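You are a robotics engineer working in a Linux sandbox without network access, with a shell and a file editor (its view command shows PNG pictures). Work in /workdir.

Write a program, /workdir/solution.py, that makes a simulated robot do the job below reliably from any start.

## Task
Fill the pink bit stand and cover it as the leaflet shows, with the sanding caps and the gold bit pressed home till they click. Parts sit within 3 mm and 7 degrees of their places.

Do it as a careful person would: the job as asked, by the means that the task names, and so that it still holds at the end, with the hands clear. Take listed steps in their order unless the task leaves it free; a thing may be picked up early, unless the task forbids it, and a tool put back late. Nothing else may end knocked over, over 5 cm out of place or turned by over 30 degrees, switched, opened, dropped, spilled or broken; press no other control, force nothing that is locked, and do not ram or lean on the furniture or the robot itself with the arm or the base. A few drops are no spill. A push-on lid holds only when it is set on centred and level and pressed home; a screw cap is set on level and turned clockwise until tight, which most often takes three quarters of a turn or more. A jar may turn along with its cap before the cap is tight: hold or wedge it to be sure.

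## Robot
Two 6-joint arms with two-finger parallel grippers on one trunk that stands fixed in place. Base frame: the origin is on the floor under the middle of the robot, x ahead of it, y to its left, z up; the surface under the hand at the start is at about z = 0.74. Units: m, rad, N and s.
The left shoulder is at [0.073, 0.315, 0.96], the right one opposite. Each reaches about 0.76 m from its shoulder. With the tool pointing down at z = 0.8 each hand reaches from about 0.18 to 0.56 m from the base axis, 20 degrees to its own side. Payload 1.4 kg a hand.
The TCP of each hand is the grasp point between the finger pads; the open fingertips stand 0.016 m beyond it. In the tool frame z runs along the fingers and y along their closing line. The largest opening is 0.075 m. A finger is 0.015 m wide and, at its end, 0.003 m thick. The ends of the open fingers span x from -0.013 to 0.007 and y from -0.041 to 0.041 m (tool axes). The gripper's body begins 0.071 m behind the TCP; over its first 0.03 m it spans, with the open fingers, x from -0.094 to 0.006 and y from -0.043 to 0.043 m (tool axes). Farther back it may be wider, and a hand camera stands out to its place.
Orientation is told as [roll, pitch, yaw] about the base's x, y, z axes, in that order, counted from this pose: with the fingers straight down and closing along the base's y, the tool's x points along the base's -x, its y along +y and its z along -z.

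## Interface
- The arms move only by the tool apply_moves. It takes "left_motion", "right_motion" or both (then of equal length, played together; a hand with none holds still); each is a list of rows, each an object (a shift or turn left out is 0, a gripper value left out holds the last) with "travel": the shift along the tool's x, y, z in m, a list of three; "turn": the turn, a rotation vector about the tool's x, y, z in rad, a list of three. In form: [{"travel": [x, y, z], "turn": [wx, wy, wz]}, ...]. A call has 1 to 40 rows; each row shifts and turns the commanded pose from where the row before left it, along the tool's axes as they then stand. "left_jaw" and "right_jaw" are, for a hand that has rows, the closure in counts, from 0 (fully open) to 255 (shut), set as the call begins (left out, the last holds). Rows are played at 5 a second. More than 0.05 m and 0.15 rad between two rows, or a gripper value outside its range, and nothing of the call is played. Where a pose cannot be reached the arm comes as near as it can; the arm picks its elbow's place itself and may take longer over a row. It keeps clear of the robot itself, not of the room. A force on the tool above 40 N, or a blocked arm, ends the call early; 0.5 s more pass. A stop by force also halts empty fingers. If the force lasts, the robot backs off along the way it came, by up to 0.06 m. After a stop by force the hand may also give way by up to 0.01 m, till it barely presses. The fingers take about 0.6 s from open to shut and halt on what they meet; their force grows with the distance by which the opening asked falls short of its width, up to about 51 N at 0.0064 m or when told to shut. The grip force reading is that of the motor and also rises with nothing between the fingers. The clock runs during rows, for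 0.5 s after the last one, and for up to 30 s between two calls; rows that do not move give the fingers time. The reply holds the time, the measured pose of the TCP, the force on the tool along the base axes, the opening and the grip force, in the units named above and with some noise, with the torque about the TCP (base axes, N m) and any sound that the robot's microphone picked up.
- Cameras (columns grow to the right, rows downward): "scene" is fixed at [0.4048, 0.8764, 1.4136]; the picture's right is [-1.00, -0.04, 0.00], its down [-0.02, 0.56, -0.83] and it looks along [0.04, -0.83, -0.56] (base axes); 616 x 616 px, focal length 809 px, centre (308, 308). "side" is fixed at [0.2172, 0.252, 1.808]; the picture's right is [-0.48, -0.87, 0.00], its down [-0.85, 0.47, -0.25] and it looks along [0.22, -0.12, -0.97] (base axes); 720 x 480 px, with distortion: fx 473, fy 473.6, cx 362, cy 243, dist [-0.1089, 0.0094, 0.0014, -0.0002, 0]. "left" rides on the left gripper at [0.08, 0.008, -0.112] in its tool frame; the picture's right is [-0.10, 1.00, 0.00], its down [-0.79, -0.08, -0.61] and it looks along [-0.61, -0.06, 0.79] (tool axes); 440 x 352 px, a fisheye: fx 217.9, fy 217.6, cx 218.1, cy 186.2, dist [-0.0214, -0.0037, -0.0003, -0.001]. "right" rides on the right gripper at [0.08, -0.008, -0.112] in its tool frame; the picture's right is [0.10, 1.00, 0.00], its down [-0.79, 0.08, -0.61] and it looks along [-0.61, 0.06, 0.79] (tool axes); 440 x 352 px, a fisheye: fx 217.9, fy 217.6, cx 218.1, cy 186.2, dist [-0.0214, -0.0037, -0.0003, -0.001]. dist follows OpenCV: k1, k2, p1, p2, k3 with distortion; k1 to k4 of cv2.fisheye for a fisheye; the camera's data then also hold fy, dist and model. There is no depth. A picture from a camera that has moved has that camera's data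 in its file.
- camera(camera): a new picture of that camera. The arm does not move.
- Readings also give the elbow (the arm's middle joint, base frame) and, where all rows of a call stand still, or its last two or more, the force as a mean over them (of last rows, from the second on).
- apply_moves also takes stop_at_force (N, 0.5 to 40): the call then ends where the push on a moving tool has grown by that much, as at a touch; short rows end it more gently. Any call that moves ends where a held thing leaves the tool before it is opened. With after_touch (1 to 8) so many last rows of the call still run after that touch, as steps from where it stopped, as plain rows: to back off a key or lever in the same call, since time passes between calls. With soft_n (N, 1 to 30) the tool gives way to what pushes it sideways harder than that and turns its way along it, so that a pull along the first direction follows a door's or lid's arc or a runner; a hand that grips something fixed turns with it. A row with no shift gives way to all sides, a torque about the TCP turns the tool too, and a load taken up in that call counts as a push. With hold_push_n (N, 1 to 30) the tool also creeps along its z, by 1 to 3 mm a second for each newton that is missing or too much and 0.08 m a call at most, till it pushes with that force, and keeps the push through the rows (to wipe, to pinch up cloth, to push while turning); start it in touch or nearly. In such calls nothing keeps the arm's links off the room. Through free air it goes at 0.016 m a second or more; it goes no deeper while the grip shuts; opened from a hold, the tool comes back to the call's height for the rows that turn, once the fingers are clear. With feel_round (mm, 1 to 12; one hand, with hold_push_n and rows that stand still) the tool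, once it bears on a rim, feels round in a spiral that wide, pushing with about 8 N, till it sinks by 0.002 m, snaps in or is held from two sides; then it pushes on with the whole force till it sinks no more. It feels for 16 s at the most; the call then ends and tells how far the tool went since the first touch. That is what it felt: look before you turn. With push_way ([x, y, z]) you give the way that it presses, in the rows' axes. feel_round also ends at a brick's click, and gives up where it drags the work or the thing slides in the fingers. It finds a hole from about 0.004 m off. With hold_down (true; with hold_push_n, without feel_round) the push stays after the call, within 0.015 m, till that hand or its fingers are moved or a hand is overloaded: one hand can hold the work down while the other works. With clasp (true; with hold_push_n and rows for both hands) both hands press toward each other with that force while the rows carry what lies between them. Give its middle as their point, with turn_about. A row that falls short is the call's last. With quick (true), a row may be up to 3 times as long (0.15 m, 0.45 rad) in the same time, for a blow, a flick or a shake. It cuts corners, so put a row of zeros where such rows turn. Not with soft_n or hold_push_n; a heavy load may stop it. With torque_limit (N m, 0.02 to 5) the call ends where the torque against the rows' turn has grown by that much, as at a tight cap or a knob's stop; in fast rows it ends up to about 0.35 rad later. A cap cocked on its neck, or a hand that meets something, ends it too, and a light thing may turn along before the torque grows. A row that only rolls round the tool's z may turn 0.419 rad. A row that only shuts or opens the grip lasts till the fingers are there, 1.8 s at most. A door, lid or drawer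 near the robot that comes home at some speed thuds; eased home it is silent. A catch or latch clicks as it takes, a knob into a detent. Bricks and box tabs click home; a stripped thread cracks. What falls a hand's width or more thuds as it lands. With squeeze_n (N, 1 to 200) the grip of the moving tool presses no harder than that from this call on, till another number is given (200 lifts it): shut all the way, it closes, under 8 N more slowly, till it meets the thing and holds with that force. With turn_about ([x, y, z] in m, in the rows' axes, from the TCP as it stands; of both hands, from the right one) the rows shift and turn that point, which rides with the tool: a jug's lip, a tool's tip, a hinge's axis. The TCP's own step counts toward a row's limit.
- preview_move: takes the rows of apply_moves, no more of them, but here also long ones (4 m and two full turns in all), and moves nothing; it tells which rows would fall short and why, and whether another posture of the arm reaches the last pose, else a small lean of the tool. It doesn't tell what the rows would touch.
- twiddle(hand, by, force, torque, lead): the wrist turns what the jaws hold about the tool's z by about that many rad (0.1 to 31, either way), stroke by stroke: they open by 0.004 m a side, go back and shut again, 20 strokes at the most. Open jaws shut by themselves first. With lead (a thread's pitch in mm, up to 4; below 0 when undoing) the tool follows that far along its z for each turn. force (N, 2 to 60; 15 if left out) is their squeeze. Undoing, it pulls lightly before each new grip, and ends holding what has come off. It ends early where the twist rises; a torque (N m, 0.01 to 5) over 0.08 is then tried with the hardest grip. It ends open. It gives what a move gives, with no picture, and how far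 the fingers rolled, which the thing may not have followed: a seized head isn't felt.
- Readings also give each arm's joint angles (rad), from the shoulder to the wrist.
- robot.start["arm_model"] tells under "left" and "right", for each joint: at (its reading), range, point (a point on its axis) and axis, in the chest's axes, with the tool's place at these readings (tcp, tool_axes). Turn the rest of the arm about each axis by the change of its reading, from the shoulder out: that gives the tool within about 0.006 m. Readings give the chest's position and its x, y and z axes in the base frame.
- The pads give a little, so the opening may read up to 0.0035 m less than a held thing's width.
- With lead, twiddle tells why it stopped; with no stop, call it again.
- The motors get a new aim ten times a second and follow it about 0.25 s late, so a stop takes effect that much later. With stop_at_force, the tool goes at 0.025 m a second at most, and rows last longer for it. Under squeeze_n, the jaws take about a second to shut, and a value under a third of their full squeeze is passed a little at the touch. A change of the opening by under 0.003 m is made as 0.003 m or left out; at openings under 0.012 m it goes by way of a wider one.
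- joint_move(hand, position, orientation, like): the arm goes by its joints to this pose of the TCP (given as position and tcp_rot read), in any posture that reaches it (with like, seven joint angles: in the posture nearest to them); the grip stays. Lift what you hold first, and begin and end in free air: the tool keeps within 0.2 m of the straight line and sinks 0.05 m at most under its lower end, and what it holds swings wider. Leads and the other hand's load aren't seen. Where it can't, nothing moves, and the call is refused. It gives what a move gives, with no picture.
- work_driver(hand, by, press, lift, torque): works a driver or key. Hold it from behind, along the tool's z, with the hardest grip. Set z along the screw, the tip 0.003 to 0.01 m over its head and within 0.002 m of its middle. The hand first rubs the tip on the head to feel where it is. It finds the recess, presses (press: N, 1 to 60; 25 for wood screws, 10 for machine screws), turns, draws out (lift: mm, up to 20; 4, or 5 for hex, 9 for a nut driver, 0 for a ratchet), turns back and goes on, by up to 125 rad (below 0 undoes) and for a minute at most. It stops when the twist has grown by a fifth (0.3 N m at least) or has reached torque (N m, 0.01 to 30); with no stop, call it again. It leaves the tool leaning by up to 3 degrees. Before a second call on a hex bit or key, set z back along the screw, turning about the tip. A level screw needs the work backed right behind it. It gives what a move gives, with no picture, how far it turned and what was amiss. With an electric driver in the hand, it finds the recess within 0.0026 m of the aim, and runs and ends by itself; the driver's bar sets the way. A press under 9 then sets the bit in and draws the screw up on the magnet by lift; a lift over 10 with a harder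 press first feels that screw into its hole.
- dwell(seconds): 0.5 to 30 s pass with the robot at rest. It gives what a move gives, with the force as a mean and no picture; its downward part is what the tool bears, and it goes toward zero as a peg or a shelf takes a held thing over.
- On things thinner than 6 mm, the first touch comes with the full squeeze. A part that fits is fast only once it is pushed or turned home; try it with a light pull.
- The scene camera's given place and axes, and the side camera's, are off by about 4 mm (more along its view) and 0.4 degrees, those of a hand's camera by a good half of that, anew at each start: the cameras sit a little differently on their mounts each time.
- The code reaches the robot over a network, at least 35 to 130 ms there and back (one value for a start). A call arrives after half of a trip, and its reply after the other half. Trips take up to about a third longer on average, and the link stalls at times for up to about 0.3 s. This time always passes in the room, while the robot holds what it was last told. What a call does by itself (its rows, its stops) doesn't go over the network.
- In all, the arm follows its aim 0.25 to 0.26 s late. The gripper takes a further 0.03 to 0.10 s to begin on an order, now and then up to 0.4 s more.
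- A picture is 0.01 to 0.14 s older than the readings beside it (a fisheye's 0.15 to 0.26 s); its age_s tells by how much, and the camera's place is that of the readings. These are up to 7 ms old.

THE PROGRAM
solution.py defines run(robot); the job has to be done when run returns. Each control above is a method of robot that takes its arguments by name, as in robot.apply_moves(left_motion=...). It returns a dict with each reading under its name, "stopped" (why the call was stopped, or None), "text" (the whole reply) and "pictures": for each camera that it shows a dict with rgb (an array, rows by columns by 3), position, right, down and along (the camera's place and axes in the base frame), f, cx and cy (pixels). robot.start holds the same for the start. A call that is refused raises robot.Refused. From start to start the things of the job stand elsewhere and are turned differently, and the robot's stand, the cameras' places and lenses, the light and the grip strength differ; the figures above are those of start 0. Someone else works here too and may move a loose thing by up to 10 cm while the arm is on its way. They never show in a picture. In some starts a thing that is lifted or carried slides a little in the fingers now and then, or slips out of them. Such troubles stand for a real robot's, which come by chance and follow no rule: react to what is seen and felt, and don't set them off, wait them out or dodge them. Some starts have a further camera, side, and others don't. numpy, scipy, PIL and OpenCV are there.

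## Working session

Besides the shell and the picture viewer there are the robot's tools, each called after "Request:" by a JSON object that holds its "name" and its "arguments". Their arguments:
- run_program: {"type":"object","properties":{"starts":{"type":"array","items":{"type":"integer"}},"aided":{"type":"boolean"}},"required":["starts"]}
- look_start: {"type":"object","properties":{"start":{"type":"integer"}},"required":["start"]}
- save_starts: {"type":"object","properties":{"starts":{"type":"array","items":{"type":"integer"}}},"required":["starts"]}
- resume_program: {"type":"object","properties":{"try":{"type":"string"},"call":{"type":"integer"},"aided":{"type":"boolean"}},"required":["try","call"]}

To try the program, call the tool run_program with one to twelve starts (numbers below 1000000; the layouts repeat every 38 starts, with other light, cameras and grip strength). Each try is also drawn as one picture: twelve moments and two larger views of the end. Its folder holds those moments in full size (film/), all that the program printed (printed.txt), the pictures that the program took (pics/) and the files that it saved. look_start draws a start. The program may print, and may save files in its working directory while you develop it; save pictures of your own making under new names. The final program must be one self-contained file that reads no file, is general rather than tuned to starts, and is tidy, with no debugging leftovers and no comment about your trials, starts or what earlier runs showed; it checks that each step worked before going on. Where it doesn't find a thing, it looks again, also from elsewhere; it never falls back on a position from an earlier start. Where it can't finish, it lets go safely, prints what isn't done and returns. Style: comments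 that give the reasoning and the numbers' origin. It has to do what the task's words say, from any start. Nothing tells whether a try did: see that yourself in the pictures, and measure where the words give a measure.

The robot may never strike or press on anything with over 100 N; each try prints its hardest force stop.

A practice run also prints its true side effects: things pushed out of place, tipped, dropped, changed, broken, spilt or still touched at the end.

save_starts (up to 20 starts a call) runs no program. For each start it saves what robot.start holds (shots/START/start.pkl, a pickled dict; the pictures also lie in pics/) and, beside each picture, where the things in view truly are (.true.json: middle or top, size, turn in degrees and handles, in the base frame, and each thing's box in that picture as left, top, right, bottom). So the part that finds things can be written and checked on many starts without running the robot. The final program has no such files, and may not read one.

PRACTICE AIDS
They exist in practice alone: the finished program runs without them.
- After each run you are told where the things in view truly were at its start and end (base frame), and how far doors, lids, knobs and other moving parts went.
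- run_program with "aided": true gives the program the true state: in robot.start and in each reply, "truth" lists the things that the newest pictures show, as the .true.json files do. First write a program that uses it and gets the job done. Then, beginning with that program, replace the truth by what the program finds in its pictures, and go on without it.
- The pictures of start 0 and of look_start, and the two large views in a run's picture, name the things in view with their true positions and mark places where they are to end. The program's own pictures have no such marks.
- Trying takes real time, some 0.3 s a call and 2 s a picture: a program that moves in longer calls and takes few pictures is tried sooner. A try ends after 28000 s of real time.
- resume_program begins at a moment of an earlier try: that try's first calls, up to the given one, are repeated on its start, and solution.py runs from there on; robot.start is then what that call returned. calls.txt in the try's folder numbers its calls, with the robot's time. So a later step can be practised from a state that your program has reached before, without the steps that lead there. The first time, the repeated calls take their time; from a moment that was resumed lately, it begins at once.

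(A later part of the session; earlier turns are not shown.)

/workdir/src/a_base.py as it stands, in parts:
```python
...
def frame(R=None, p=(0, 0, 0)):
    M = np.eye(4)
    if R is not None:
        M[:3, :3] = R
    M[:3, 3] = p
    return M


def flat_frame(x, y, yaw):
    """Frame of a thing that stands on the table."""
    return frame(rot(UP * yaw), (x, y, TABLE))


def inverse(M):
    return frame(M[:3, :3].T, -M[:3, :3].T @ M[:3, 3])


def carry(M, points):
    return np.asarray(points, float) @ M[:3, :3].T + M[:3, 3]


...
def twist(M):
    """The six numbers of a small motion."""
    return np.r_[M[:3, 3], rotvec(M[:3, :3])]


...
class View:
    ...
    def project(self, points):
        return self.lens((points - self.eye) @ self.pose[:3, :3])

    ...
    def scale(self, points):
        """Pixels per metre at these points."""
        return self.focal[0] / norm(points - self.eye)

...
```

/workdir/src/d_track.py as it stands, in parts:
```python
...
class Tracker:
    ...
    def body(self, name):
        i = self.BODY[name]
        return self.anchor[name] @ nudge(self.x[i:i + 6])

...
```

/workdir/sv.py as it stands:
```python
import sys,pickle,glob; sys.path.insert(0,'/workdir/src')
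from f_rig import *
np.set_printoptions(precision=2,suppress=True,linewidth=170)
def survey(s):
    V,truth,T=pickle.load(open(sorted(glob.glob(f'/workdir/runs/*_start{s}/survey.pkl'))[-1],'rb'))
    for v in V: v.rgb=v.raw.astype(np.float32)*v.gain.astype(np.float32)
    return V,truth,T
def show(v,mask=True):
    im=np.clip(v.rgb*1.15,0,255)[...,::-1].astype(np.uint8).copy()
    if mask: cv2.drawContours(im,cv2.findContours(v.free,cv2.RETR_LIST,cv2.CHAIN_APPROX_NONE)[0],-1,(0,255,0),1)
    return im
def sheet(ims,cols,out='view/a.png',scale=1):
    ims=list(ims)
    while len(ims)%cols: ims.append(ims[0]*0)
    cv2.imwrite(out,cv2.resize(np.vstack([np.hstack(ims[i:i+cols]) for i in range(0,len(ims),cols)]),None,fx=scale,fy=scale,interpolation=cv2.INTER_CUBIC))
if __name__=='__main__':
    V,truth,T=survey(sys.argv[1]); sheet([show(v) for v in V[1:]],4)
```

View /workdir/view/a.png

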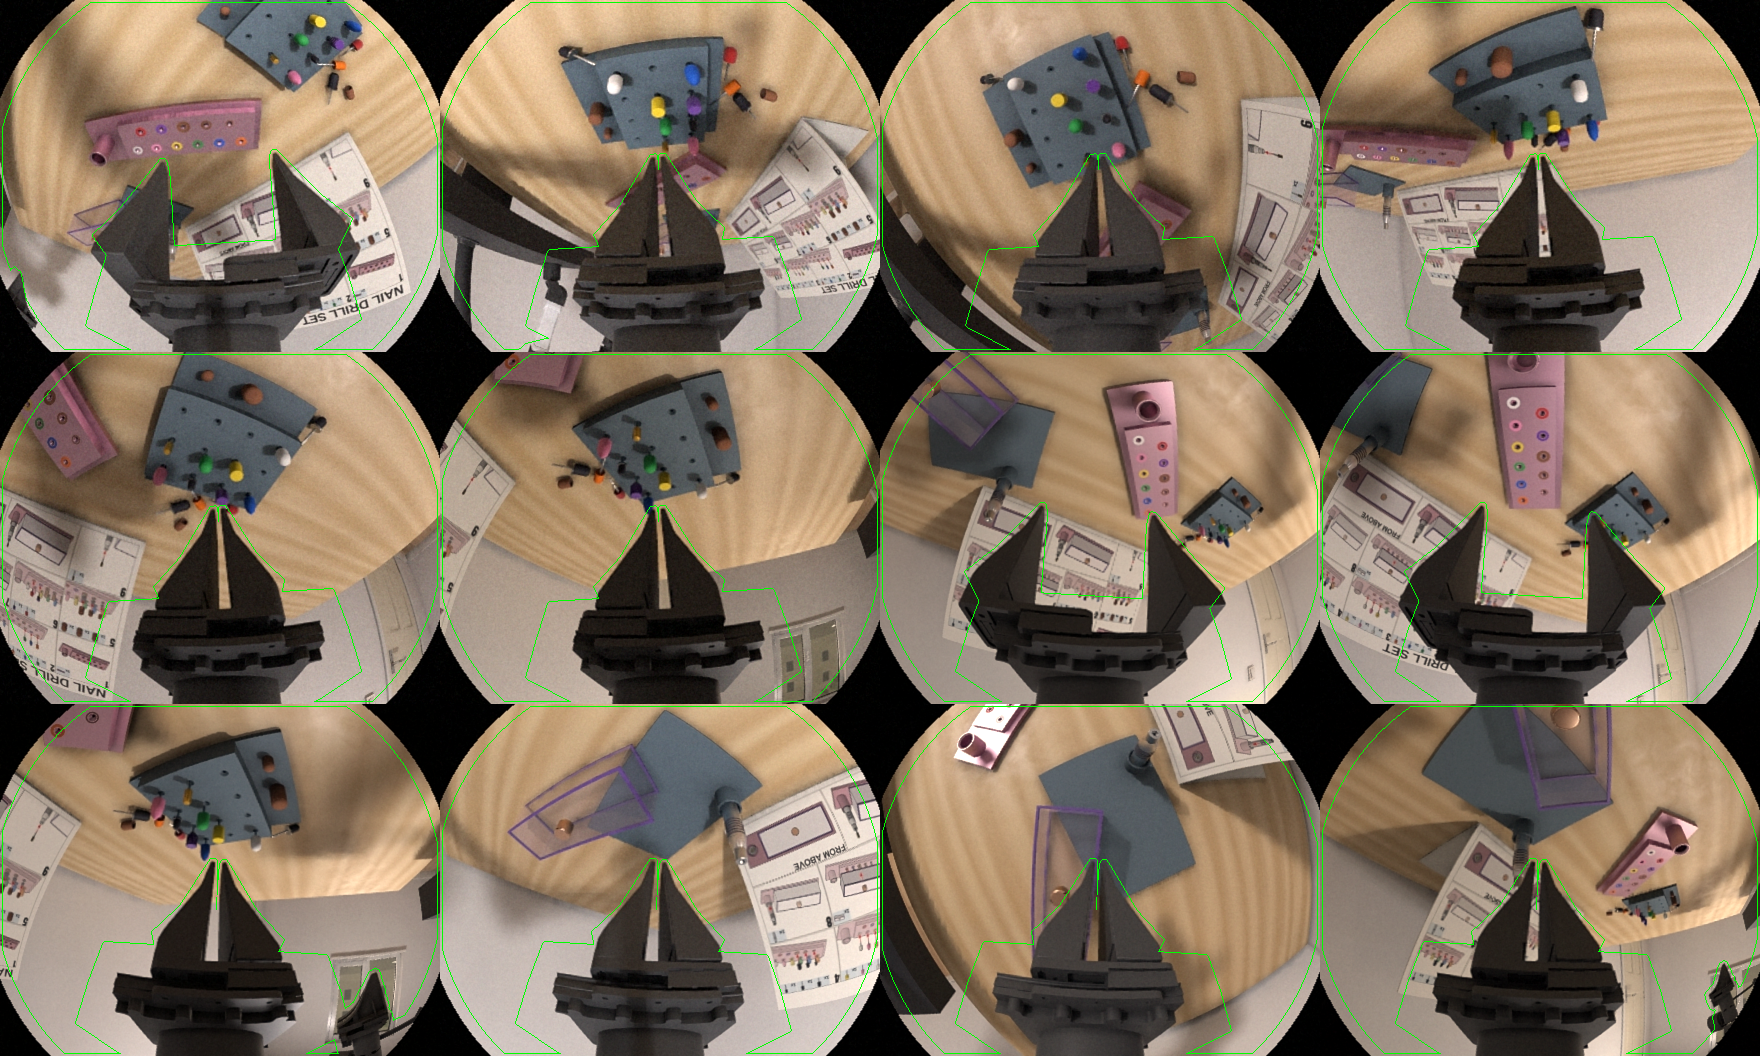

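Request:
{"name": "run_program", "arguments": {"starts": [3,4,5,6,8,10,14,18,23,25,31,37], "aided": true}}

```text
start 3: the program ran to its end; ended at 62 s after 30 calls; force stops 0; side effects: none; picture: runs/015_start3/film.png
truly, at the start (base frame, m): bit stand middle [0.462, -0.069, 0.765], turned 18.0 degrees; orange polisher middle [0.468, 0.25, 0.766], turned 67.0 degrees; blue polisher middle [0.522, 0.238, 0.769], turned -90.0 degrees; green polisher middle [0.458, 0.142, 0.767], turned -90.0 degrees; yellow polisher middle [0.537, 0.114, 0.746], turned -94.0 degrees; pink polisher middle [0.522, 0.142, 0.769], turned -90.0 degrees; white polisher middle [0.546, 0.217, 0.752], turned 170.0 degrees; small mandrel middle [0.522, 0.174, 0.765], turned -90.0 degrees; medium mandrel middle [0.458, 0.206, 0.767], turned -90.0 degrees; large mandrel middle [0.378, 0.11, 0.748], turned 22.0 degrees; purple brush bit middle [0.449, 0.305, 0.746], turned -98.0 degrees; red felt bit middle [0.458, 0.174, 0.766], turned -90.0 degrees; drill handpiece middle [0.581, -0.23, 0.799], turned -86.0 degrees; clear dust cover middle [0.452, -0.259, 0.783], turned -151.0 degrees; small sanding cap middle [0.546, 0.176, 0.751], turned 45.0 degrees; medium sanding cap middle [0.422, 0.23, 0.755], turned -90.0 degrees
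truly, at the end (base frame, m): bit stand middle [0.462, -0.069, 0.765], turned 18.0 degrees; orange polisher middle [0.468, 0.25, 0.766], turned 67.0 degrees; blue polisher middle [0.522, 0.238, 0.769], turned -90.0 degrees; green polisher middle [0.458, 0.142, 0.767], turned -90.0 degrees; yellow polisher middle [0.537, 0.114, 0.746], turned -94.0 degrees; pink polisher middle [0.522, 0.142, 0.769], turned -90.0 degrees; white polisher middle [0.546, 0.217, 0.752], turned 170.0 degrees; small mandrel middle [0.522, 0.174, 0.765], turned -90.0 degrees; medium mandrel middle [0.458, 0.206, 0.767], turned -90.0 degrees; large mandrel middle [0.378, 0.11, 0.748], turned 22.0 degrees; purple brush bit middle [0.449, 0.305, 0.746], turned -98.0 degrees; red felt bit middle [0.458, 0.174, 0.766], turned -90.0 degrees; drill handpiece middle [0.581, -0.23, 0.799], turned -86.0 degrees; clear dust cover middle [0.452, -0.259, 0.783], turned -151.0 degrees; small sanding cap middle [0.546, 0.176, 0.751], turned 45.0 degrees; medium sanding cap middle [0.422, 0.23, 0.755], turned -90.0 degrees
no marks 10
61.7 1.735249184 ['ts', 'ts', 'ts', 't', 'ts', 't', 't', 'ts', 'ts', 't', '', 's', 'ts']

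start 4: the program ran to its end; ended at 63 s after 30 calls; force stops 0; side effects: none; picture: runs/015_start4/film.png
truly, at the start (base frame, m): bit stand middle [0.479, -0.096, 0.765], turned -162.0 degrees; orange polisher middle [0.49, 0.124, 0.767], turned -90.0 degrees; blue polisher middle [0.564, 0.193, 0.747], turned 79.0 degrees; green polisher middle [0.392, 0.054, 0.746], turned -82.0 degrees; yellow polisher middle [0.49, 0.156, 0.767], turned -90.0 degrees; pink polisher middle [0.579, 0.077, 0.746], turned 135.0 degrees; white polisher middle [0.569, 0.126, 0.746], turned -175.0 degrees; small mandrel middle [0.522, 0.124, 0.765], turned -90.0 degrees; medium mandrel middle [0.538, 0.203, 0.767], turned 27.0 degrees; large mandrel middle [0.49, 0.188, 0.77], turned -90.0 degrees; purple brush bit middle [0.422, 0.073, 0.752], turned 168.0 degrees; red felt bit middle [0.407, 0.027, 0.746], turned -76.0 degrees; drill handpiece middle [0.575, -0.285, 0.799], turned -90.0 degrees; clear dust cover middle [0.402, -0.349, 0.781], turned 102.0 degrees; small sanding cap middle [0.593, 0.155, 0.745], turned -14.0 degrees; medium sanding cap middle [0.422, 0.18, 0.755], turned -90.0 degrees
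truly, at the end (base frame, m): bit stand middle [0.479, -0.096, 0.765], turned -162.0 degrees; orange polisher middle [0.49, 0.124, 0.767], turned -90.0 degrees; blue polisher middle [0.564, 0.193, 0.747], turned 79.0 degrees; green polisher middle [0.392, 0.054, 0.746], turned -82.0 degrees; yellow polisher middle [0.49, 0.156, 0.767], turned -90.0 degrees; pink polisher middle [0.579, 0.077, 0.746], turned 135.0 degrees; white polisher middle [0.569, 0.126, 0.746], turned -175.0 degrees; small mandrel middle [0.522, 0.124, 0.765], turned -90.0 degrees; medium mandrel middle [0.538, 0.203, 0.767], turned 27.0 degrees; large mandrel middle [0.49, 0.188, 0.77], turned -90.0 degrees; purple brush bit middle [0.422, 0.073, 0.752], turned 168.0 degrees; red felt bit middle [0.407, 0.027, 0.746], turned -76.0 degrees; drill handpiece middle [0.575, -0.285, 0.799], turned -90.0 degrees; clear dust cover middle [0.402, -0.349, 0.781], turned 102.0 degrees; small sanding cap middle [0.593, 0.155, 0.745], turned -14.0 degrees; medium sanding cap middle [0.422, 0.18, 0.755], turned -90.0 degrees
63.2 1.702354837 ['ts', 'ts', 'ts', 'ts', 'ts', 'ts', 't', 'ts', 'ts', 't', 's', 's', 'ts']

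start 5: the program ran to its end; ended at 61 s after 30 calls; force stops 0; side effects: none; picture: runs/015_start5/film.png
truly, at the start (base frame, m): bit stand middle [0.48, -0.067, 0.765], turned 172.0 degrees; orange polisher middle [0.436, 0.275, 0.746], turned -111.0 degrees; blue polisher middle [0.449, 0.117, 0.746], turned 63.0 degrees; green polisher middle [0.557, 0.134, 0.752], turned -159.0 degrees; yellow polisher middle [0.557, 0.177, 0.747], turned 60.0 degrees; pink polisher middle [0.522, 0.142, 0.769], turned -90.0 degrees; white polisher middle [0.458, 0.238, 0.767], turned -90.0 degrees; small mandrel middle [0.522, 0.174, 0.765], turned -90.0 degrees; medium mandrel middle [0.458, 0.206, 0.767], turned -90.0 degrees; large mandrel middle [0.578, 0.249, 0.748], turned -177.0 degrees; purple brush bit middle [0.499, 0.197, 0.767], turned 27.0 degrees; red felt bit middle [0.405, 0.129, 0.747], turned -38.0 degrees; drill handpiece middle [0.569, -0.23, 0.799], turned -76.0 degrees; clear dust cover middle [0.464, -0.332, 0.782], turned 96.0 degrees; small sanding cap middle [0.479, 0.114, 0.745], turned -118.0 degrees; medium sanding cap middle [0.422, 0.23, 0.755], turned -90.0 degrees
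truly, at the end (base frame, m): bit stand middle [0.48, -0.067, 0.765], turned 172.0 degrees; orange polisher middle [0.436, 0.275, 0.746], turned -111.0 degrees; blue polisher middle [0.449, 0.117, 0.746], turned 63.0 degrees; green polisher middle [0.557, 0.134, 0.752], turned -159.0 degrees; yellow polisher middle [0.557, 0.177, 0.747], turned 60.0 degrees; pink polisher middle [0.522, 0.142, 0.769], turned -90.0 degrees; white polisher middle [0.458, 0.238, 0.767], turned -90.0 degrees; small mandrel middle [0.522, 0.174, 0.765], turned -90.0 degrees; medium mandrel middle [0.458, 0.206, 0.767], turned -90.0 degrees; large mandrel middle [0.578, 0.249, 0.748], turned -177.0 degrees; purple brush bit middle [0.499, 0.197, 0.767], turned 27.0 degrees; red felt bit middle [0.405, 0.129, 0.747], turned -38.0 degrees; drill handpiece middle [0.569, -0.23, 0.799], turned -76.0 degrees; clear dust cover middle [0.464, -0.332, 0.782], turned 96.0 degrees; small sanding cap middle [0.479, 0.114, 0.745], turned -118.0 degrees; medium sanding cap middle [0.422, 0.23, 0.755], turned -90.0 degrees
no marks 11
61.2 2.029956732 ['ts', 'ts', 't', 't', 'ts', 't', 't', 'ts', 'ts', 't', 's', '', 'ts']

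start 6: the program ran to its end; ended at 59 s after 30 calls; force stops 0; side effects: none; picture: runs/015_start6/film.png
truly, at the start (base frame, m): bit stand middle [0.464, -0.038, 0.765], turned 70.0 degrees; orange polisher middle [0.427, 0.264, 0.752], turned 8.0 degrees; blue polisher middle [0.522, 0.238, 0.769], turned -90.0 degrees; green polisher middle [0.487, 0.172, 0.767], turned -73.0 degrees; yellow polisher middle [0.485, 0.222, 0.768], turned -153.0 degrees; pink polisher middle [0.429, 0.123, 0.752], turned -152.0 degrees; white polisher middle [0.557, 0.142, 0.747], turned 118.0 degrees; small mandrel middle [0.522, 0.174, 0.765], turned -90.0 degrees; medium mandrel middle [0.584, 0.181, 0.746], turned 145.0 degrees; large mandrel middle [0.568, 0.244, 0.748], turned 166.0 degrees; purple brush bit middle [0.522, 0.206, 0.767], turned -90.0 degrees; red felt bit middle [0.458, 0.174, 0.766], turned -90.0 degrees; drill handpiece middle [0.576, -0.237, 0.799], turned -86.0 degrees; clear dust cover middle [0.427, -0.341, 0.782], turned 20.0 degrees; small sanding cap middle [0.422, 0.15, 0.753], turned -90.0 degrees; medium sanding cap middle [0.422, 0.23, 0.755], turned -90.0 degrees
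truly, at the end (base frame, m): bit stand middle [0.464, -0.038, 0.765], turned 70.0 degrees; orange polisher middle [0.427, 0.264, 0.752], turned 8.0 degrees; blue polisher middle [0.522, 0.238, 0.769], turned -90.0 degrees; green polisher middle [0.487, 0.172, 0.767], turned -73.0 degrees; yellow polisher middle [0.485, 0.222, 0.768], turned -153.0 degrees; pink polisher middle [0.429, 0.123, 0.752], turned -152.0 degrees; white polisher middle [0.557, 0.142, 0.747], turned 118.0 degrees; small mandrel middle [0.522, 0.174, 0.765], turned -90.0 degrees; medium mandrel middle [0.584, 0.181, 0.746], turned 145.0 degrees; large mandrel middle [0.568, 0.244, 0.748], turned 166.0 degrees; purple brush bit middle [0.522, 0.206, 0.767], turned -90.0 degrees; red felt bit middle [0.458, 0.174, 0.766], turned -90.0 degrees; drill handpiece middle [0.576, -0.237, 0.799], turned -86.0 degrees; clear dust cover middle [0.427, -0.341, 0.782], turned 20.0 degrees; small sanding cap middle [0.422, 0.15, 0.753], turned -90.0 degrees; medium sanding cap middle [0.422, 0.23, 0.755], turned -90.0 degrees
no marks 10
58.9 1.67785238 ['ts', 'ts', 't', 't', 'ts', 'ts', 't', 'ts', 'ts', 't', '', 's', 'ts']

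start 8: the program ran to its end; ended at 63 s after 30 calls; force stops 0; side effects: none; picture: runs/015_start8/film.png
truly, at the start (base frame, m): bit stand middle [0.456, -0.027, 0.765], turned -89.0 degrees; orange polisher middle [0.49, 0.174, 0.767], turned -90.0 degrees; blue polisher middle [0.522, 0.238, 0.769], turned -90.0 degrees; green polisher middle [0.458, 0.142, 0.767], turned -90.0 degrees; yellow polisher middle [0.561, 0.203, 0.752], turned -74.0 degrees; pink polisher middle [0.462, 0.265, 0.746], turned 77.0 degrees; white polisher middle [0.458, 0.238, 0.767], turned -90.0 degrees; small mandrel middle [0.522, 0.174, 0.765], turned -90.0 degrees; medium mandrel middle [0.415, 0.254, 0.747], turned 161.0 degrees; large mandrel middle [0.565, 0.264, 0.748], turned 4.0 degrees; purple brush bit middle [0.439, 0.201, 0.768], turned 138.0 degrees; red felt bit middle [0.458, 0.174, 0.766], turned -90.0 degrees; drill handpiece middle [0.575, -0.235, 0.799], turned -90.0 degrees; clear dust cover middle [0.442, -0.321, 0.783], turned 74.0 degrees; small sanding cap middle [0.546, 0.117, 0.745], turned 119.0 degrees; medium sanding cap middle [0.376, 0.153, 0.746], turned -120.0 degrees
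truly, at the end (base frame, m): bit stand middle [0.456, -0.027, 0.765], turned -89.0 degrees; orange polisher middle [0.49, 0.174, 0.767], turned -90.0 degrees; blue polisher middle [0.522, 0.238, 0.769], turned -90.0 degrees; green polisher middle [0.458, 0.142, 0.767], turned -90.0 degrees; yellow polisher middle [0.561, 0.203, 0.752], turned -74.0 degrees; pink polisher middle [0.462, 0.265, 0.746], turned 77.0 degrees; white polisher middle [0.458, 0.238, 0.767], turned -90.0 degrees; small mandrel middle [0.522, 0.174, 0.765], turned -90.0 degrees; medium mandrel middle [0.415, 0.254, 0.747], turned 161.0 degrees; large mandrel middle [0.565, 0.264, 0.748], turned 4.0 degrees; purple brush bit middle [0.439, 0.201, 0.768], turned 138.0 degrees; red felt bit middle [0.458, 0.174, 0.766], turned -90.0 degrees; drill handpiece middle [0.575, -0.235, 0.799], turned -90.0 degrees; clear dust cover middle [0.442, -0.321, 0.783], turned 74.0 degrees; small sanding cap middle [0.546, 0.117, 0.745], turned 119.0 degrees; medium sanding cap middle [0.376, 0.153, 0.746], turned -120.0 degrees
no marks 10
no marks 11
62.8 2.144263567 ['ts', 'ts', 't', 'ts', 'ts', 'ts', 't', 'ts', 'ts', 'ts', '', '', 'ts']

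start 10: the program ran to its end; ended at 67 s after 30 calls; force stops 0; side effects: none; picture: runs/015_start10/film.png
truly, at the start (base frame, m): bit stand middle [0.455, 0.009, 0.765], turned -90.0 degrees; orange polisher middle [0.415, 0.145, 0.756], turned -1.0 degrees; blue polisher middle [0.522, 0.288, 0.77], turned -90.0 degrees; green polisher middle [0.458, 0.192, 0.767], turned -90.0 degrees; yellow polisher middle [0.531, 0.338, 0.746], turned -130.0 degrees; pink polisher middle [0.522, 0.175, 0.768], turned 139.0 degrees; white polisher middle [0.458, 0.288, 0.767], turned -90.0 degrees; small mandrel middle [0.522, 0.224, 0.765], turned -90.0 degrees; medium mandrel middle [0.563, 0.17, 0.746], turned 114.0 degrees; large mandrel middle [0.417, 0.193, 0.754], turned 136.0 degrees; purple brush bit middle [0.494, 0.284, 0.767], turned -63.0 degrees; red felt bit middle [0.458, 0.224, 0.766], turned -90.0 degrees; drill handpiece middle [0.575, -0.185, 0.799], turned -90.0 degrees; clear dust cover middle [0.493, -0.245, 0.783], turned -90.0 degrees; small sanding cap middle [0.547, 0.222, 0.751], turned 89.0 degrees; medium sanding cap middle [0.376, 0.286, 0.747], turned 40.0 degrees
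truly, at the end (base frame, m): bit stand middle [0.455, 0.009, 0.765], turned -90.0 degrees; orange polisher middle [0.415, 0.145, 0.756], turned -1.0 degrees; blue polisher middle [0.522, 0.288, 0.77], turned -90.0 degrees; green polisher middle [0.458, 0.192, 0.767], turned -90.0 degrees; yellow polisher middle [0.531, 0.338, 0.746], turned -130.0 degrees; pink polisher middle [0.522, 0.175, 0.768], turned 139.0 degrees; white polisher middle [0.458, 0.288, 0.767], turned -90.0 degrees; small mandrel middle [0.522, 0.224, 0.765], turned -90.0 degrees; medium mandrel middle [0.563, 0.17, 0.746], turned 114.0 degrees; large mandrel middle [0.417, 0.193, 0.754], turned 136.0 degrees; purple brush bit middle [0.494, 0.284, 0.767], turned -63.0 degrees; red felt bit middle [0.458, 0.224, 0.766], turned -90.0 degrees; drill handpiece middle [0.575, -0.185, 0.799], turned -90.0 degrees; clear dust cover middle [0.493, -0.245, 0.783], turned -90.0 degrees; small sanding cap middle [0.547, 0.222, 0.751], turned 89.0 degrees; medium sanding cap middle [0.376, 0.286, 0.747], turned 40.0 degrees
no marks 10
no marks 11
66.7 1.719073973 ['ts', 'ts', 'ts', 'ts', 'ts', 'ts', 't', 'ts', 'ts', 'ts', '', '', 'ts']

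start 14: the program ran to its end; ended at 69 s after 30 calls; force stops 0; side effects: none; picture: runs/015_start14/film.png
truly, at the start (base frame, m): bit stand middle [0.485, -0.003, 0.765], turned -10.0 degrees; orange polisher middle [0.621, 0.25, 0.745], turned 148.0 degrees; blue polisher middle [0.507, 0.159, 0.746], turned -77.0 degrees; green polisher middle [0.616, 0.208, 0.746], turned 178.0 degrees; yellow polisher middle [0.435, 0.137, 0.746], turned 80.0 degrees; pink polisher middle [0.614, 0.292, 0.746], turned 137.0 degrees; white polisher middle [0.538, 0.259, 0.767], turned -163.0 degrees; small mandrel middle [0.572, 0.224, 0.765], turned -90.0 degrees; medium mandrel middle [0.508, 0.256, 0.767], turned -90.0 degrees; large mandrel middle [0.571, 0.172, 0.764], turned -107.0 degrees; purple brush bit middle [0.458, 0.309, 0.747], turned -136.0 degrees; red felt bit middle [0.5, 0.359, 0.746], turned -77.0 degrees; drill handpiece middle [0.623, -0.19, 0.799], turned -87.0 degrees; clear dust cover middle [0.544, -0.254, 0.783], turned -87.0 degrees; small sanding cap middle [0.485, 0.238, 0.751], turned 2.0 degrees; medium sanding cap middle [0.472, 0.28, 0.755], turned -90.0 degrees
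truly, at the end (base frame, m): bit stand middle [0.485, -0.003, 0.765], turned -10.0 degrees; orange polisher middle [0.621, 0.25, 0.745], turned 148.0 degrees; blue polisher middle [0.507, 0.159, 0.746], turned -77.0 degrees; green polisher middle [0.616, 0.208, 0.746], turned 178.0 degrees; yellow polisher middle [0.435, 0.137, 0.746], turned 80.0 degrees; pink polisher middle [0.614, 0.292, 0.746], turned 137.0 degrees; white polisher middle [0.538, 0.259, 0.767], turned -163.0 degrees; small mandrel middle [0.572, 0.224, 0.765], turned -90.0 degrees; medium mandrel middle [0.508, 0.256, 0.767], turned -90.0 degrees; large mandrel middle [0.571, 0.172, 0.764], turned -107.0 degrees; purple brush bit middle [0.458, 0.309, 0.747], turned -136.0 degrees; red felt bit middle [0.5, 0.359, 0.746], turned -77.0 degrees; drill handpiece middle [0.623, -0.19, 0.799], turned -87.0 degrees; clear dust cover middle [0.544, -0.254, 0.783], turned -87.0 degrees; small sanding cap middle [0.485, 0.238, 0.751], turned 2.0 degrees; medium sanding cap middle [0.472, 0.28, 0.755], turned -90.0 degrees
no marks 10
no marks 11
68.7 1.899791545 ['ts', 'ts', 't', 't', 'ts', 't', 't', 'ts', 'ts', 't', '', '', 'ts']

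start 18: the program ran to its end; ended at 64 s after 30 calls; force stops 0; side effects: none; picture: runs/015_start18/film.png
truly, at the start (base frame, m): bit stand middle [0.529, -0.086, 0.765], turned 93.0 degrees; orange polisher middle [0.54, 0.124, 0.767], turned -90.0 degrees; blue polisher middle [0.572, 0.188, 0.769], turned -90.0 degrees; green polisher middle [0.61, 0.168, 0.752], turned -80.0 degrees; yellow polisher middle [0.54, 0.156, 0.767], turned -90.0 degrees; pink polisher middle [0.603, 0.125, 0.752], turned -180.0 degrees; white polisher middle [0.596, 0.08, 0.752], turned -179.0 degrees; small mandrel middle [0.572, 0.124, 0.765], turned -90.0 degrees; medium mandrel middle [0.533, 0.228, 0.746], turned 60.0 degrees; large mandrel middle [0.607, 0.207, 0.748], turned 138.0 degrees; purple brush bit middle [0.572, 0.156, 0.767], turned -90.0 degrees; red felt bit middle [0.45, 0.053, 0.746], turned -82.0 degrees; drill handpiece middle [0.627, -0.3, 0.799], turned -86.0 degrees; clear dust cover middle [0.57, -0.396, 0.783], turned -13.0 degrees; small sanding cap middle [0.472, 0.1, 0.753], turned -90.0 degrees; medium sanding cap middle [0.472, 0.18, 0.755], turned -90.0 degrees
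truly, at the end (base frame, m): bit stand middle [0.529, -0.086, 0.765], turned 93.0 degrees; orange polisher middle [0.54, 0.124, 0.767], turned -90.0 degrees; blue polisher middle [0.572, 0.188, 0.769], turned -90.0 degrees; green polisher middle [0.61, 0.168, 0.752], turned -80.0 degrees; yellow polisher middle [0.54, 0.156, 0.767], turned -90.0 degrees; pink polisher middle [0.603, 0.125, 0.752], turned -180.0 degrees; white polisher middle [0.596, 0.08, 0.752], turned -179.0 degrees; small mandrel middle [0.572, 0.124, 0.765], turned -90.0 degrees; medium mandrel middle [0.533, 0.228, 0.746], turned 60.0 degrees; large mandrel middle [0.607, 0.207, 0.748], turned 138.0 degrees; purple brush bit middle [0.572, 0.156, 0.767], turned -90.0 degrees; red felt bit middle [0.45, 0.053, 0.746], turned -82.0 degrees; drill handpiece middle [0.627, -0.3, 0.799], turned -86.0 degrees; clear dust cover middle [0.57, -0.396, 0.783], turned -13.0 degrees; small sanding cap middle [0.472, 0.1, 0.753], turned -90.0 degrees; medium sanding cap middle [0.472, 0.18, 0.755], turned -90.0 degrees
63.5 1.689166938 ['ts', 'ts', 't', 't', 'ts', 'ts', 't', 'ts', 'ts', 't', 's', 's', 'ts']

start 23: the program ran to its end; ended at 62 s after 30 calls; force stops 0; side effects: none; picture: runs/015_start23/film.png
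truly, at the start (base frame, m): bit stand middle [0.499, -0.08, 0.765], turned -9.0 degrees; orange polisher middle [0.49, 0.174, 0.767], turned -90.0 degrees; blue polisher middle [0.582, 0.182, 0.746], turned 86.0 degrees; green polisher middle [0.341, 0.28, 0.746], turned 101.0 degrees; yellow polisher middle [0.55, 0.031, 0.746], turned -71.0 degrees; pink polisher middle [0.447, 0.267, 0.746], turned 110.0 degrees; white polisher middle [0.458, 0.238, 0.767], turned -90.0 degrees; small mandrel middle [0.522, 0.174, 0.765], turned -90.0 degrees; medium mandrel middle [0.558, 0.221, 0.747], turned 70.0 degrees; large mandrel middle [0.527, 0.263, 0.766], turned 172.0 degrees; purple brush bit middle [0.568, 0.147, 0.746], turned 0.0 degrees; red felt bit middle [0.458, 0.174, 0.766], turned -90.0 degrees; drill handpiece middle [0.58, -0.228, 0.799], turned -85.0 degrees; clear dust cover middle [0.491, -0.324, 0.783], turned -76.0 degrees; small sanding cap middle [0.422, 0.15, 0.753], turned -90.0 degrees; medium sanding cap middle [0.388, 0.2, 0.746], turned 148.0 degrees
truly, at the end (base frame, m): bit stand middle [0.499, -0.08, 0.765], turned -9.0 degrees; orange polisher middle [0.49, 0.174, 0.767], turned -90.0 degrees; blue polisher middle [0.582, 0.182, 0.746], turned 86.0 degrees; green polisher middle [0.341, 0.28, 0.746], turned 101.0 degrees; yellow polisher middle [0.55, 0.031, 0.746], turned -71.0 degrees; pink polisher middle [0.447, 0.267, 0.746], turned 110.0 degrees; white polisher middle [0.458, 0.238, 0.767], turned -90.0 degrees; small mandrel middle [0.522, 0.174, 0.765], turned -90.0 degrees; medium mandrel middle [0.558, 0.221, 0.747], turned 70.0 degrees; large mandrel middle [0.527, 0.263, 0.766], turned 172.0 degrees; purple brush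 bit middle [0.568, 0.147, 0.746], turned 0.0 degrees; red felt bit middle [0.458, 0.174, 0.766], turned -90.0 degrees; drill handpiece middle [0.58, -0.228, 0.799], turned -85.0 degrees; clear dust cover middle [0.491, -0.324, 0.783], turned -76.0 degrees; small sanding cap middle [0.422, 0.15, 0.753], turned -90.0 degrees; medium sanding cap middle [0.388, 0.2, 0.746], turned 148.0 degrees
61.9 1.687034963 ['ts', 'ts', 'ts', 't', 'ts', 't', 't', 'ts', 'ts', 't', 's', 's', 'ts']

start 25: the program ran to its end; ended at 64 s after 30 calls; force stops 0; side effects: none; picture: runs/015_start25/film.png
truly, at the start (base frame, m): bit stand middle [0.473, -0.144, 0.765], turned -122.0 degrees; orange polisher middle [0.496, 0.074, 0.767], turned -93.0 degrees; blue polisher middle [0.605, 0.135, 0.746], turned 176.0 degrees; green polisher middle [0.526, 0.019, 0.76], turned 86.0 degrees; yellow polisher middle [0.564, 0.1, 0.747], turned 49.0 degrees; pink polisher middle [0.424, 0.02, 0.752], turned -179.0 degrees; white polisher middle [0.383, 0.144, 0.746], turned -166.0 degrees; small mandrel middle [0.528, 0.072, 0.765], turned -93.0 degrees; medium mandrel middle [0.576, 0.057, 0.746], turned 171.0 degrees; large mandrel middle [0.499, 0.138, 0.77], turned -93.0 degrees; purple brush bit middle [0.53, 0.104, 0.767], turned -93.0 degrees; red felt bit middle [0.667, -0.33, 0.746], turned -96.0 degrees; drill handpiece middle [0.576, -0.337, 0.799], turned -86.0 degrees; clear dust cover middle [0.497, -0.402, 0.783], turned -86.0 degrees; small sanding cap middle [0.428, 0.053, 0.753], turned -93.0 degrees; medium sanding cap middle [0.444, 0.148, 0.752], turned -18.0 degrees
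truly, at the end (base frame, m): bit stand middle [0.473, -0.144, 0.765], turned -122.0 degrees; orange polisher middle [0.496, 0.074, 0.767], turned -93.0 degrees; blue polisher middle [0.605, 0.135, 0.746], turned 176.0 degrees; green polisher middle [0.526, 0.019, 0.76], turned 86.0 degrees; yellow polisher middle [0.564, 0.1, 0.747], turned 49.0 degrees; pink polisher middle [0.424, 0.02, 0.752], turned -179.0 degrees; white polisher middle [0.383, 0.144, 0.746], turned -166.0 degrees; small mandrel middle [0.528, 0.072, 0.765], turned -93.0 degrees; medium mandrel middle [0.576, 0.057, 0.746], turned 171.0 degrees; large mandrel middle [0.499, 0.138, 0.77], turned -93.0 degrees; purple brush bit middle [0.53, 0.104, 0.767], turned -93.0 degrees; red felt bit middle [0.667, -0.33, 0.746], turned -96.0 degrees; drill handpiece middle [0.576, -0.337, 0.799], turned -86.0 degrees; clear dust cover middle [0.497, -0.402, 0.783], turned -86.0 degrees; small sanding cap middle [0.428, 0.053, 0.753], turned -93.0 degrees; medium sanding cap middle [0.444, 0.148, 0.752], turned -18.0 degrees
64.3 1.718589656 ['ts', 'ts', 'ts', 't', 'ts', 'ts', 't', 'ts', 'ts', 't', 's', 's', 'ts']

start 31: the program ran to its end; ended at 66 s after 30 calls; force stops 0; side effects: none; picture: runs/015_start31/film.png
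truly, at the start (base frame, m): bit stand middle [0.526, -0.084, 0.765], turned -147.0 degrees; orange polisher middle [0.383, 0.113, 0.746], turned 18.0 degrees; blue polisher middle [0.572, 0.188, 0.769], turned -90.0 degrees; green polisher middle [0.508, 0.092, 0.767], turned -90.0 degrees; yellow polisher middle [0.544, 0.058, 0.746], turned -100.0 degrees; pink polisher middle [0.474, 0.209, 0.752], turned -66.0 degrees; white polisher middle [0.503, 0.151, 0.768], turned -72.0 degrees; small mandrel middle [0.572, 0.124, 0.765], turned -90.0 degrees; medium mandrel middle [0.61, 0.147, 0.752], turned -54.0 degrees; large mandrel middle [0.529, 0.216, 0.748], turned -90.0 degrees; purple brush bit middle [0.609, 0.187, 0.747], turned 164.0 degrees; red felt bit middle [0.605, 0.079, 0.752], turned -151.0 degrees; drill handpiece middle [0.613, -0.264, 0.799], turned -77.0 degrees; clear dust cover middle [0.544, -0.322, 0.783], turned -81.0 degrees; small sanding cap middle [0.472, 0.1, 0.753], turned -90.0 degrees; medium sanding cap middle [0.472, 0.18, 0.755], turned -90.0 degrees
truly, at the end (base frame, m): bit stand middle [0.526, -0.084, 0.765], turned -147.0 degrees; orange polisher middle [0.383, 0.113, 0.746], turned 18.0 degrees; blue polisher middle [0.572, 0.188, 0.769], turned -90.0 degrees; green polisher middle [0.508, 0.092, 0.767], turned -90.0 degrees; yellow polisher middle [0.544, 0.058, 0.746], turned -100.0 degrees; pink polisher middle [0.474, 0.209, 0.752], turned -66.0 degrees; white polisher middle [0.503, 0.151, 0.768], turned -72.0 degrees; small mandrel middle [0.572, 0.124, 0.765], turned -90.0 degrees; medium mandrel middle [0.61, 0.147, 0.752], turned -54.0 degrees; large mandrel middle [0.529, 0.216, 0.748], turned -90.0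 degrees; purple brush bit middle [0.609, 0.187, 0.747], turned 164.0 degrees; red felt bit middle [0.605, 0.079, 0.752], turned -151.0 degrees; drill handpiece middle [0.613, -0.264, 0.799], turned -77.0 degrees; clear dust cover middle [0.544, -0.322, 0.783], turned -81.0 degrees; small sanding cap middle [0.472, 0.1, 0.753], turned -90.0 degrees; medium sanding cap middle [0.472, 0.18, 0.755], turned -90.0 degrees
66.2 1.729142322 ['ts', 'ts', 'ts', 't', 'ts', 'ts', 't', 'ts', 'ts', 't', 's', 's', 'ts']

start 37: the program ran to its end; ended at 66 s after 30 calls; force stops 0; side effects: none; picture: runs/015_start37/film.png
truly, at the start (base frame, m): bit stand middle [0.458, -0.016, 0.765], turned 22.0 degrees; orange polisher middle [0.547, 0.213, 0.752], turned 159.0 degrees; blue polisher middle [0.551, 0.184, 0.752], turned 159.0 degrees; green polisher middle [0.429, 0.121, 0.752], turned -118.0 degrees; yellow polisher middle [0.427, 0.223, 0.752], turned -177.0 degrees; pink polisher middle [0.522, 0.142, 0.769], turned -90.0 degrees; white polisher middle [0.458, 0.238, 0.767], turned -90.0 degrees; small mandrel middle [0.522, 0.174, 0.765], turned -90.0 degrees; medium mandrel middle [0.522, 0.262, 0.747], turned -93.0 degrees; large mandrel middle [0.411, 0.258, 0.754], turned 9.0 degrees; purple brush bit middle [0.536, 0.094, 0.746], turned -82.0 degrees; red felt bit middle [0.557, 0.249, 0.747], turned 67.0 degrees; drill handpiece middle [0.575, -0.235, 0.799], turned -90.0 degrees; clear dust cover middle [0.4, -0.326, 0.782], turned -31.0 degrees; small sanding cap middle [0.429, 0.158, 0.751], turned 105.0 degrees; medium sanding cap middle [0.566, 0.139, 0.748], turned -14.0 degrees
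truly, at the end (base frame, m): bit stand middle [0.458, -0.016, 0.765], turned 22.0 degrees; orange polisher middle [0.547, 0.213, 0.752], turned 159.0 degrees; blue polisher middle [0.551, 0.184, 0.752], turned 159.0 degrees; green polisher middle [0.429, 0.121, 0.752], turned -118.0 degrees; yellow polisher middle [0.427, 0.223, 0.752], turned -177.0 degrees; pink polisher middle [0.522, 0.142, 0.769], turned -90.0 degrees; white polisher middle [0.458, 0.238, 0.767], turned -90.0 degrees; small mandrel middle [0.522, 0.174, 0.765], turned -90.0 degrees; medium mandrel middle [0.522, 0.262, 0.747], turned -93.0 degrees; large mandrel middle [0.411, 0.258, 0.754], turned 9.0 degrees; purple brush bit middle [0.536, 0.094, 0.746], turned -82.0 degrees; red felt bit middle [0.557, 0.249, 0.747], turned 67.0 degrees; drill handpiece middle [0.575, -0.235, 0.799], turned -90.0 degrees; clear dust cover middle [0.4, -0.326, 0.782], turned -31.0 degrees; small sanding cap middle [0.429, 0.158, 0.751], turned 105.0 degrees; medium sanding cap middle [0.566, 0.139, 0.748], turned -14.0 degrees
no marks 10
66.2 1.698550976 ['ts', 'ts', 'ts', 't', 'ts', 'ts', 't', 'ts', 'ts', 't', '', 's', 'ts']
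```

```bash
cd /workdir; cat >> sv.py <<'E'
STARTS=[1,2,3,4,5,6,8,10,14,18,23,25,31,37]
def key(n): return n.replace(' polisher','').replace(' brush bit','').replace(' felt bit','').replace('sanding ','').replace('drill ','').replace('clear dust ','').replace('bit ','')
def truth_world(truth,T):
    """truth in the tracker's world, tied by the tray"""
    sm=truth['small mandrel']; yaw=(sm['yaw']+90)*DEG
    Tt=flat_frame(*sm['centre'][:2],yaw)@frame(None,(-0.032,0.016,0)); X=T.body('tray')@inverse(Tt)
    out={}
    for n,t in truth.items():
        y=(t['yaw']+90)*DEG; tl=t['tilt']*DEG
        out[key(n)]=(carry(X,t['centre']),X[:3,:3]@np.array([np.cos(y)*np.sin(tl),np.sin(y)*np.sin(tl),np.cos(tl)]),t)
    return out,X
def crop(v,p,half,size=120):
    c=v.project(p); s=size/(2*half*v.scale(p))
    return cv2.warpAffine(np.clip(255*(v.rgb[...,::-1]/230)**0.8,0,255).astype(np.uint8),np.array([[s,0,size/2-s*c[0]],[0,s,size/2-s*c[1]]]),(size,size),flags=cv2.INTER_CUBIC),(lambda X:((v.project(X)-c)*s+size/2))
E
python - <<'E'
from sv import *
ims=[]
for s in STARTS:
    V,truth,T=survey(s); tw,X=truth_world(truth,T); st=truth['bit stand']
    S=X@flat_frame(*st['centre'][:2],st['yaw']*DEG)@frame(None,(-0.0245,0,0)); print(s,twist(inverse(S)@T.body('stand'))*1e3,twist(X)*1e3,V[3].gain)
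    if s!=25 and s!=1: ims.append(crop(V[3],T.body('tray')[:3,3]+(0.01,0,0.01),0.13,440)[0])
sheet(ims,4)
E
```

```text
1 [ 0.2  -0.29  0.08 -0.41  2.65  3.96] [ 2.44 -9.24 -0.65  0.11 -1.2  17.97] [1.05 0.96 0.89]
2 [ 0.08  0.38  0.34  0.03 -3.01 -5.31] [ -1.83 -16.31  -0.73   1.18  -0.93  34.63] [1.06 1.02 0.97]
3 [-0.01 -1.06  0.33  0.05  2.2   5.97] [  5.13  22.94  -0.7    0.66  -1.09 -53.73] [0.8  0.82 0.83]
4 [ 0.28  0.37  0.1   0.03 -0.55 -3.83] [-11.73  12.25  -0.08   0.24  -0.05  -6.92] [1.26 1.17 1.11]
5 [ 0.4   1.29 -0.43 -1.83 -1.47 -6.49] [-3.46  0.99  0.08 -1.29 -0.44 17.21] [0.87 0.84 0.82]
6 [ 0.06 -0.59  0.43 -0.11  0.56  4.8 ] [-3.98 -5.29 -0.3   0.85 -0.07 -9.63] [0.94 0.9  0.87]
8 [ 0.54  0.45  0.13 -0.23  1.24  6.84] [  0.14   7.5   -0.09  -0.22  -0.09 -38.  ] [1.05 0.98 0.98]
10 [-0.28 -0.07  0.24 -0.19  1.3  -1.64] [ -0.13   7.48  -0.13   0.01  -0.01 -17.49] [0.89 0.88 0.9 ]
14 [-0.4  -0.88  0.14 -0.38 -1.28 -9.92] [-7.96 -1.7   0.23  0.51  0.72  7.78] [0.95 0.89 0.86]
18 [-1.03  0.1   0.03  1.27 -0.42 -3.31] [ 1.75 -5.46 -0.34 -0.06 -0.61 12.65] [0.88 0.83 0.76]
23 [ -0.1   -0.98   0.46  -1.35  -0.38 -10.36] [  0.81   2.84  -0.24   1.16   0.1  -18.05] [1.14 1.09 1.01]
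25 [ 0.24  0.56  0.28 -1.54 -0.9  -3.1 ] [-15.73  41.81  -0.52   0.41  -0.8  -70.44] [0.99 0.94 0.92]
31 [ 0.28  0.8   0.31  0.31 -1.52  4.05] [  0.59  -4.63  -0.42   0.92  -0.44 -12.18] [0.98 0.94 0.95]
37 [-0.27  0.03  0.08 -0.16 -0.23  5.43] [-7.69  7.3   0.06  0.15  0.25 -0.17] [1.04 1.05 1.06]
```

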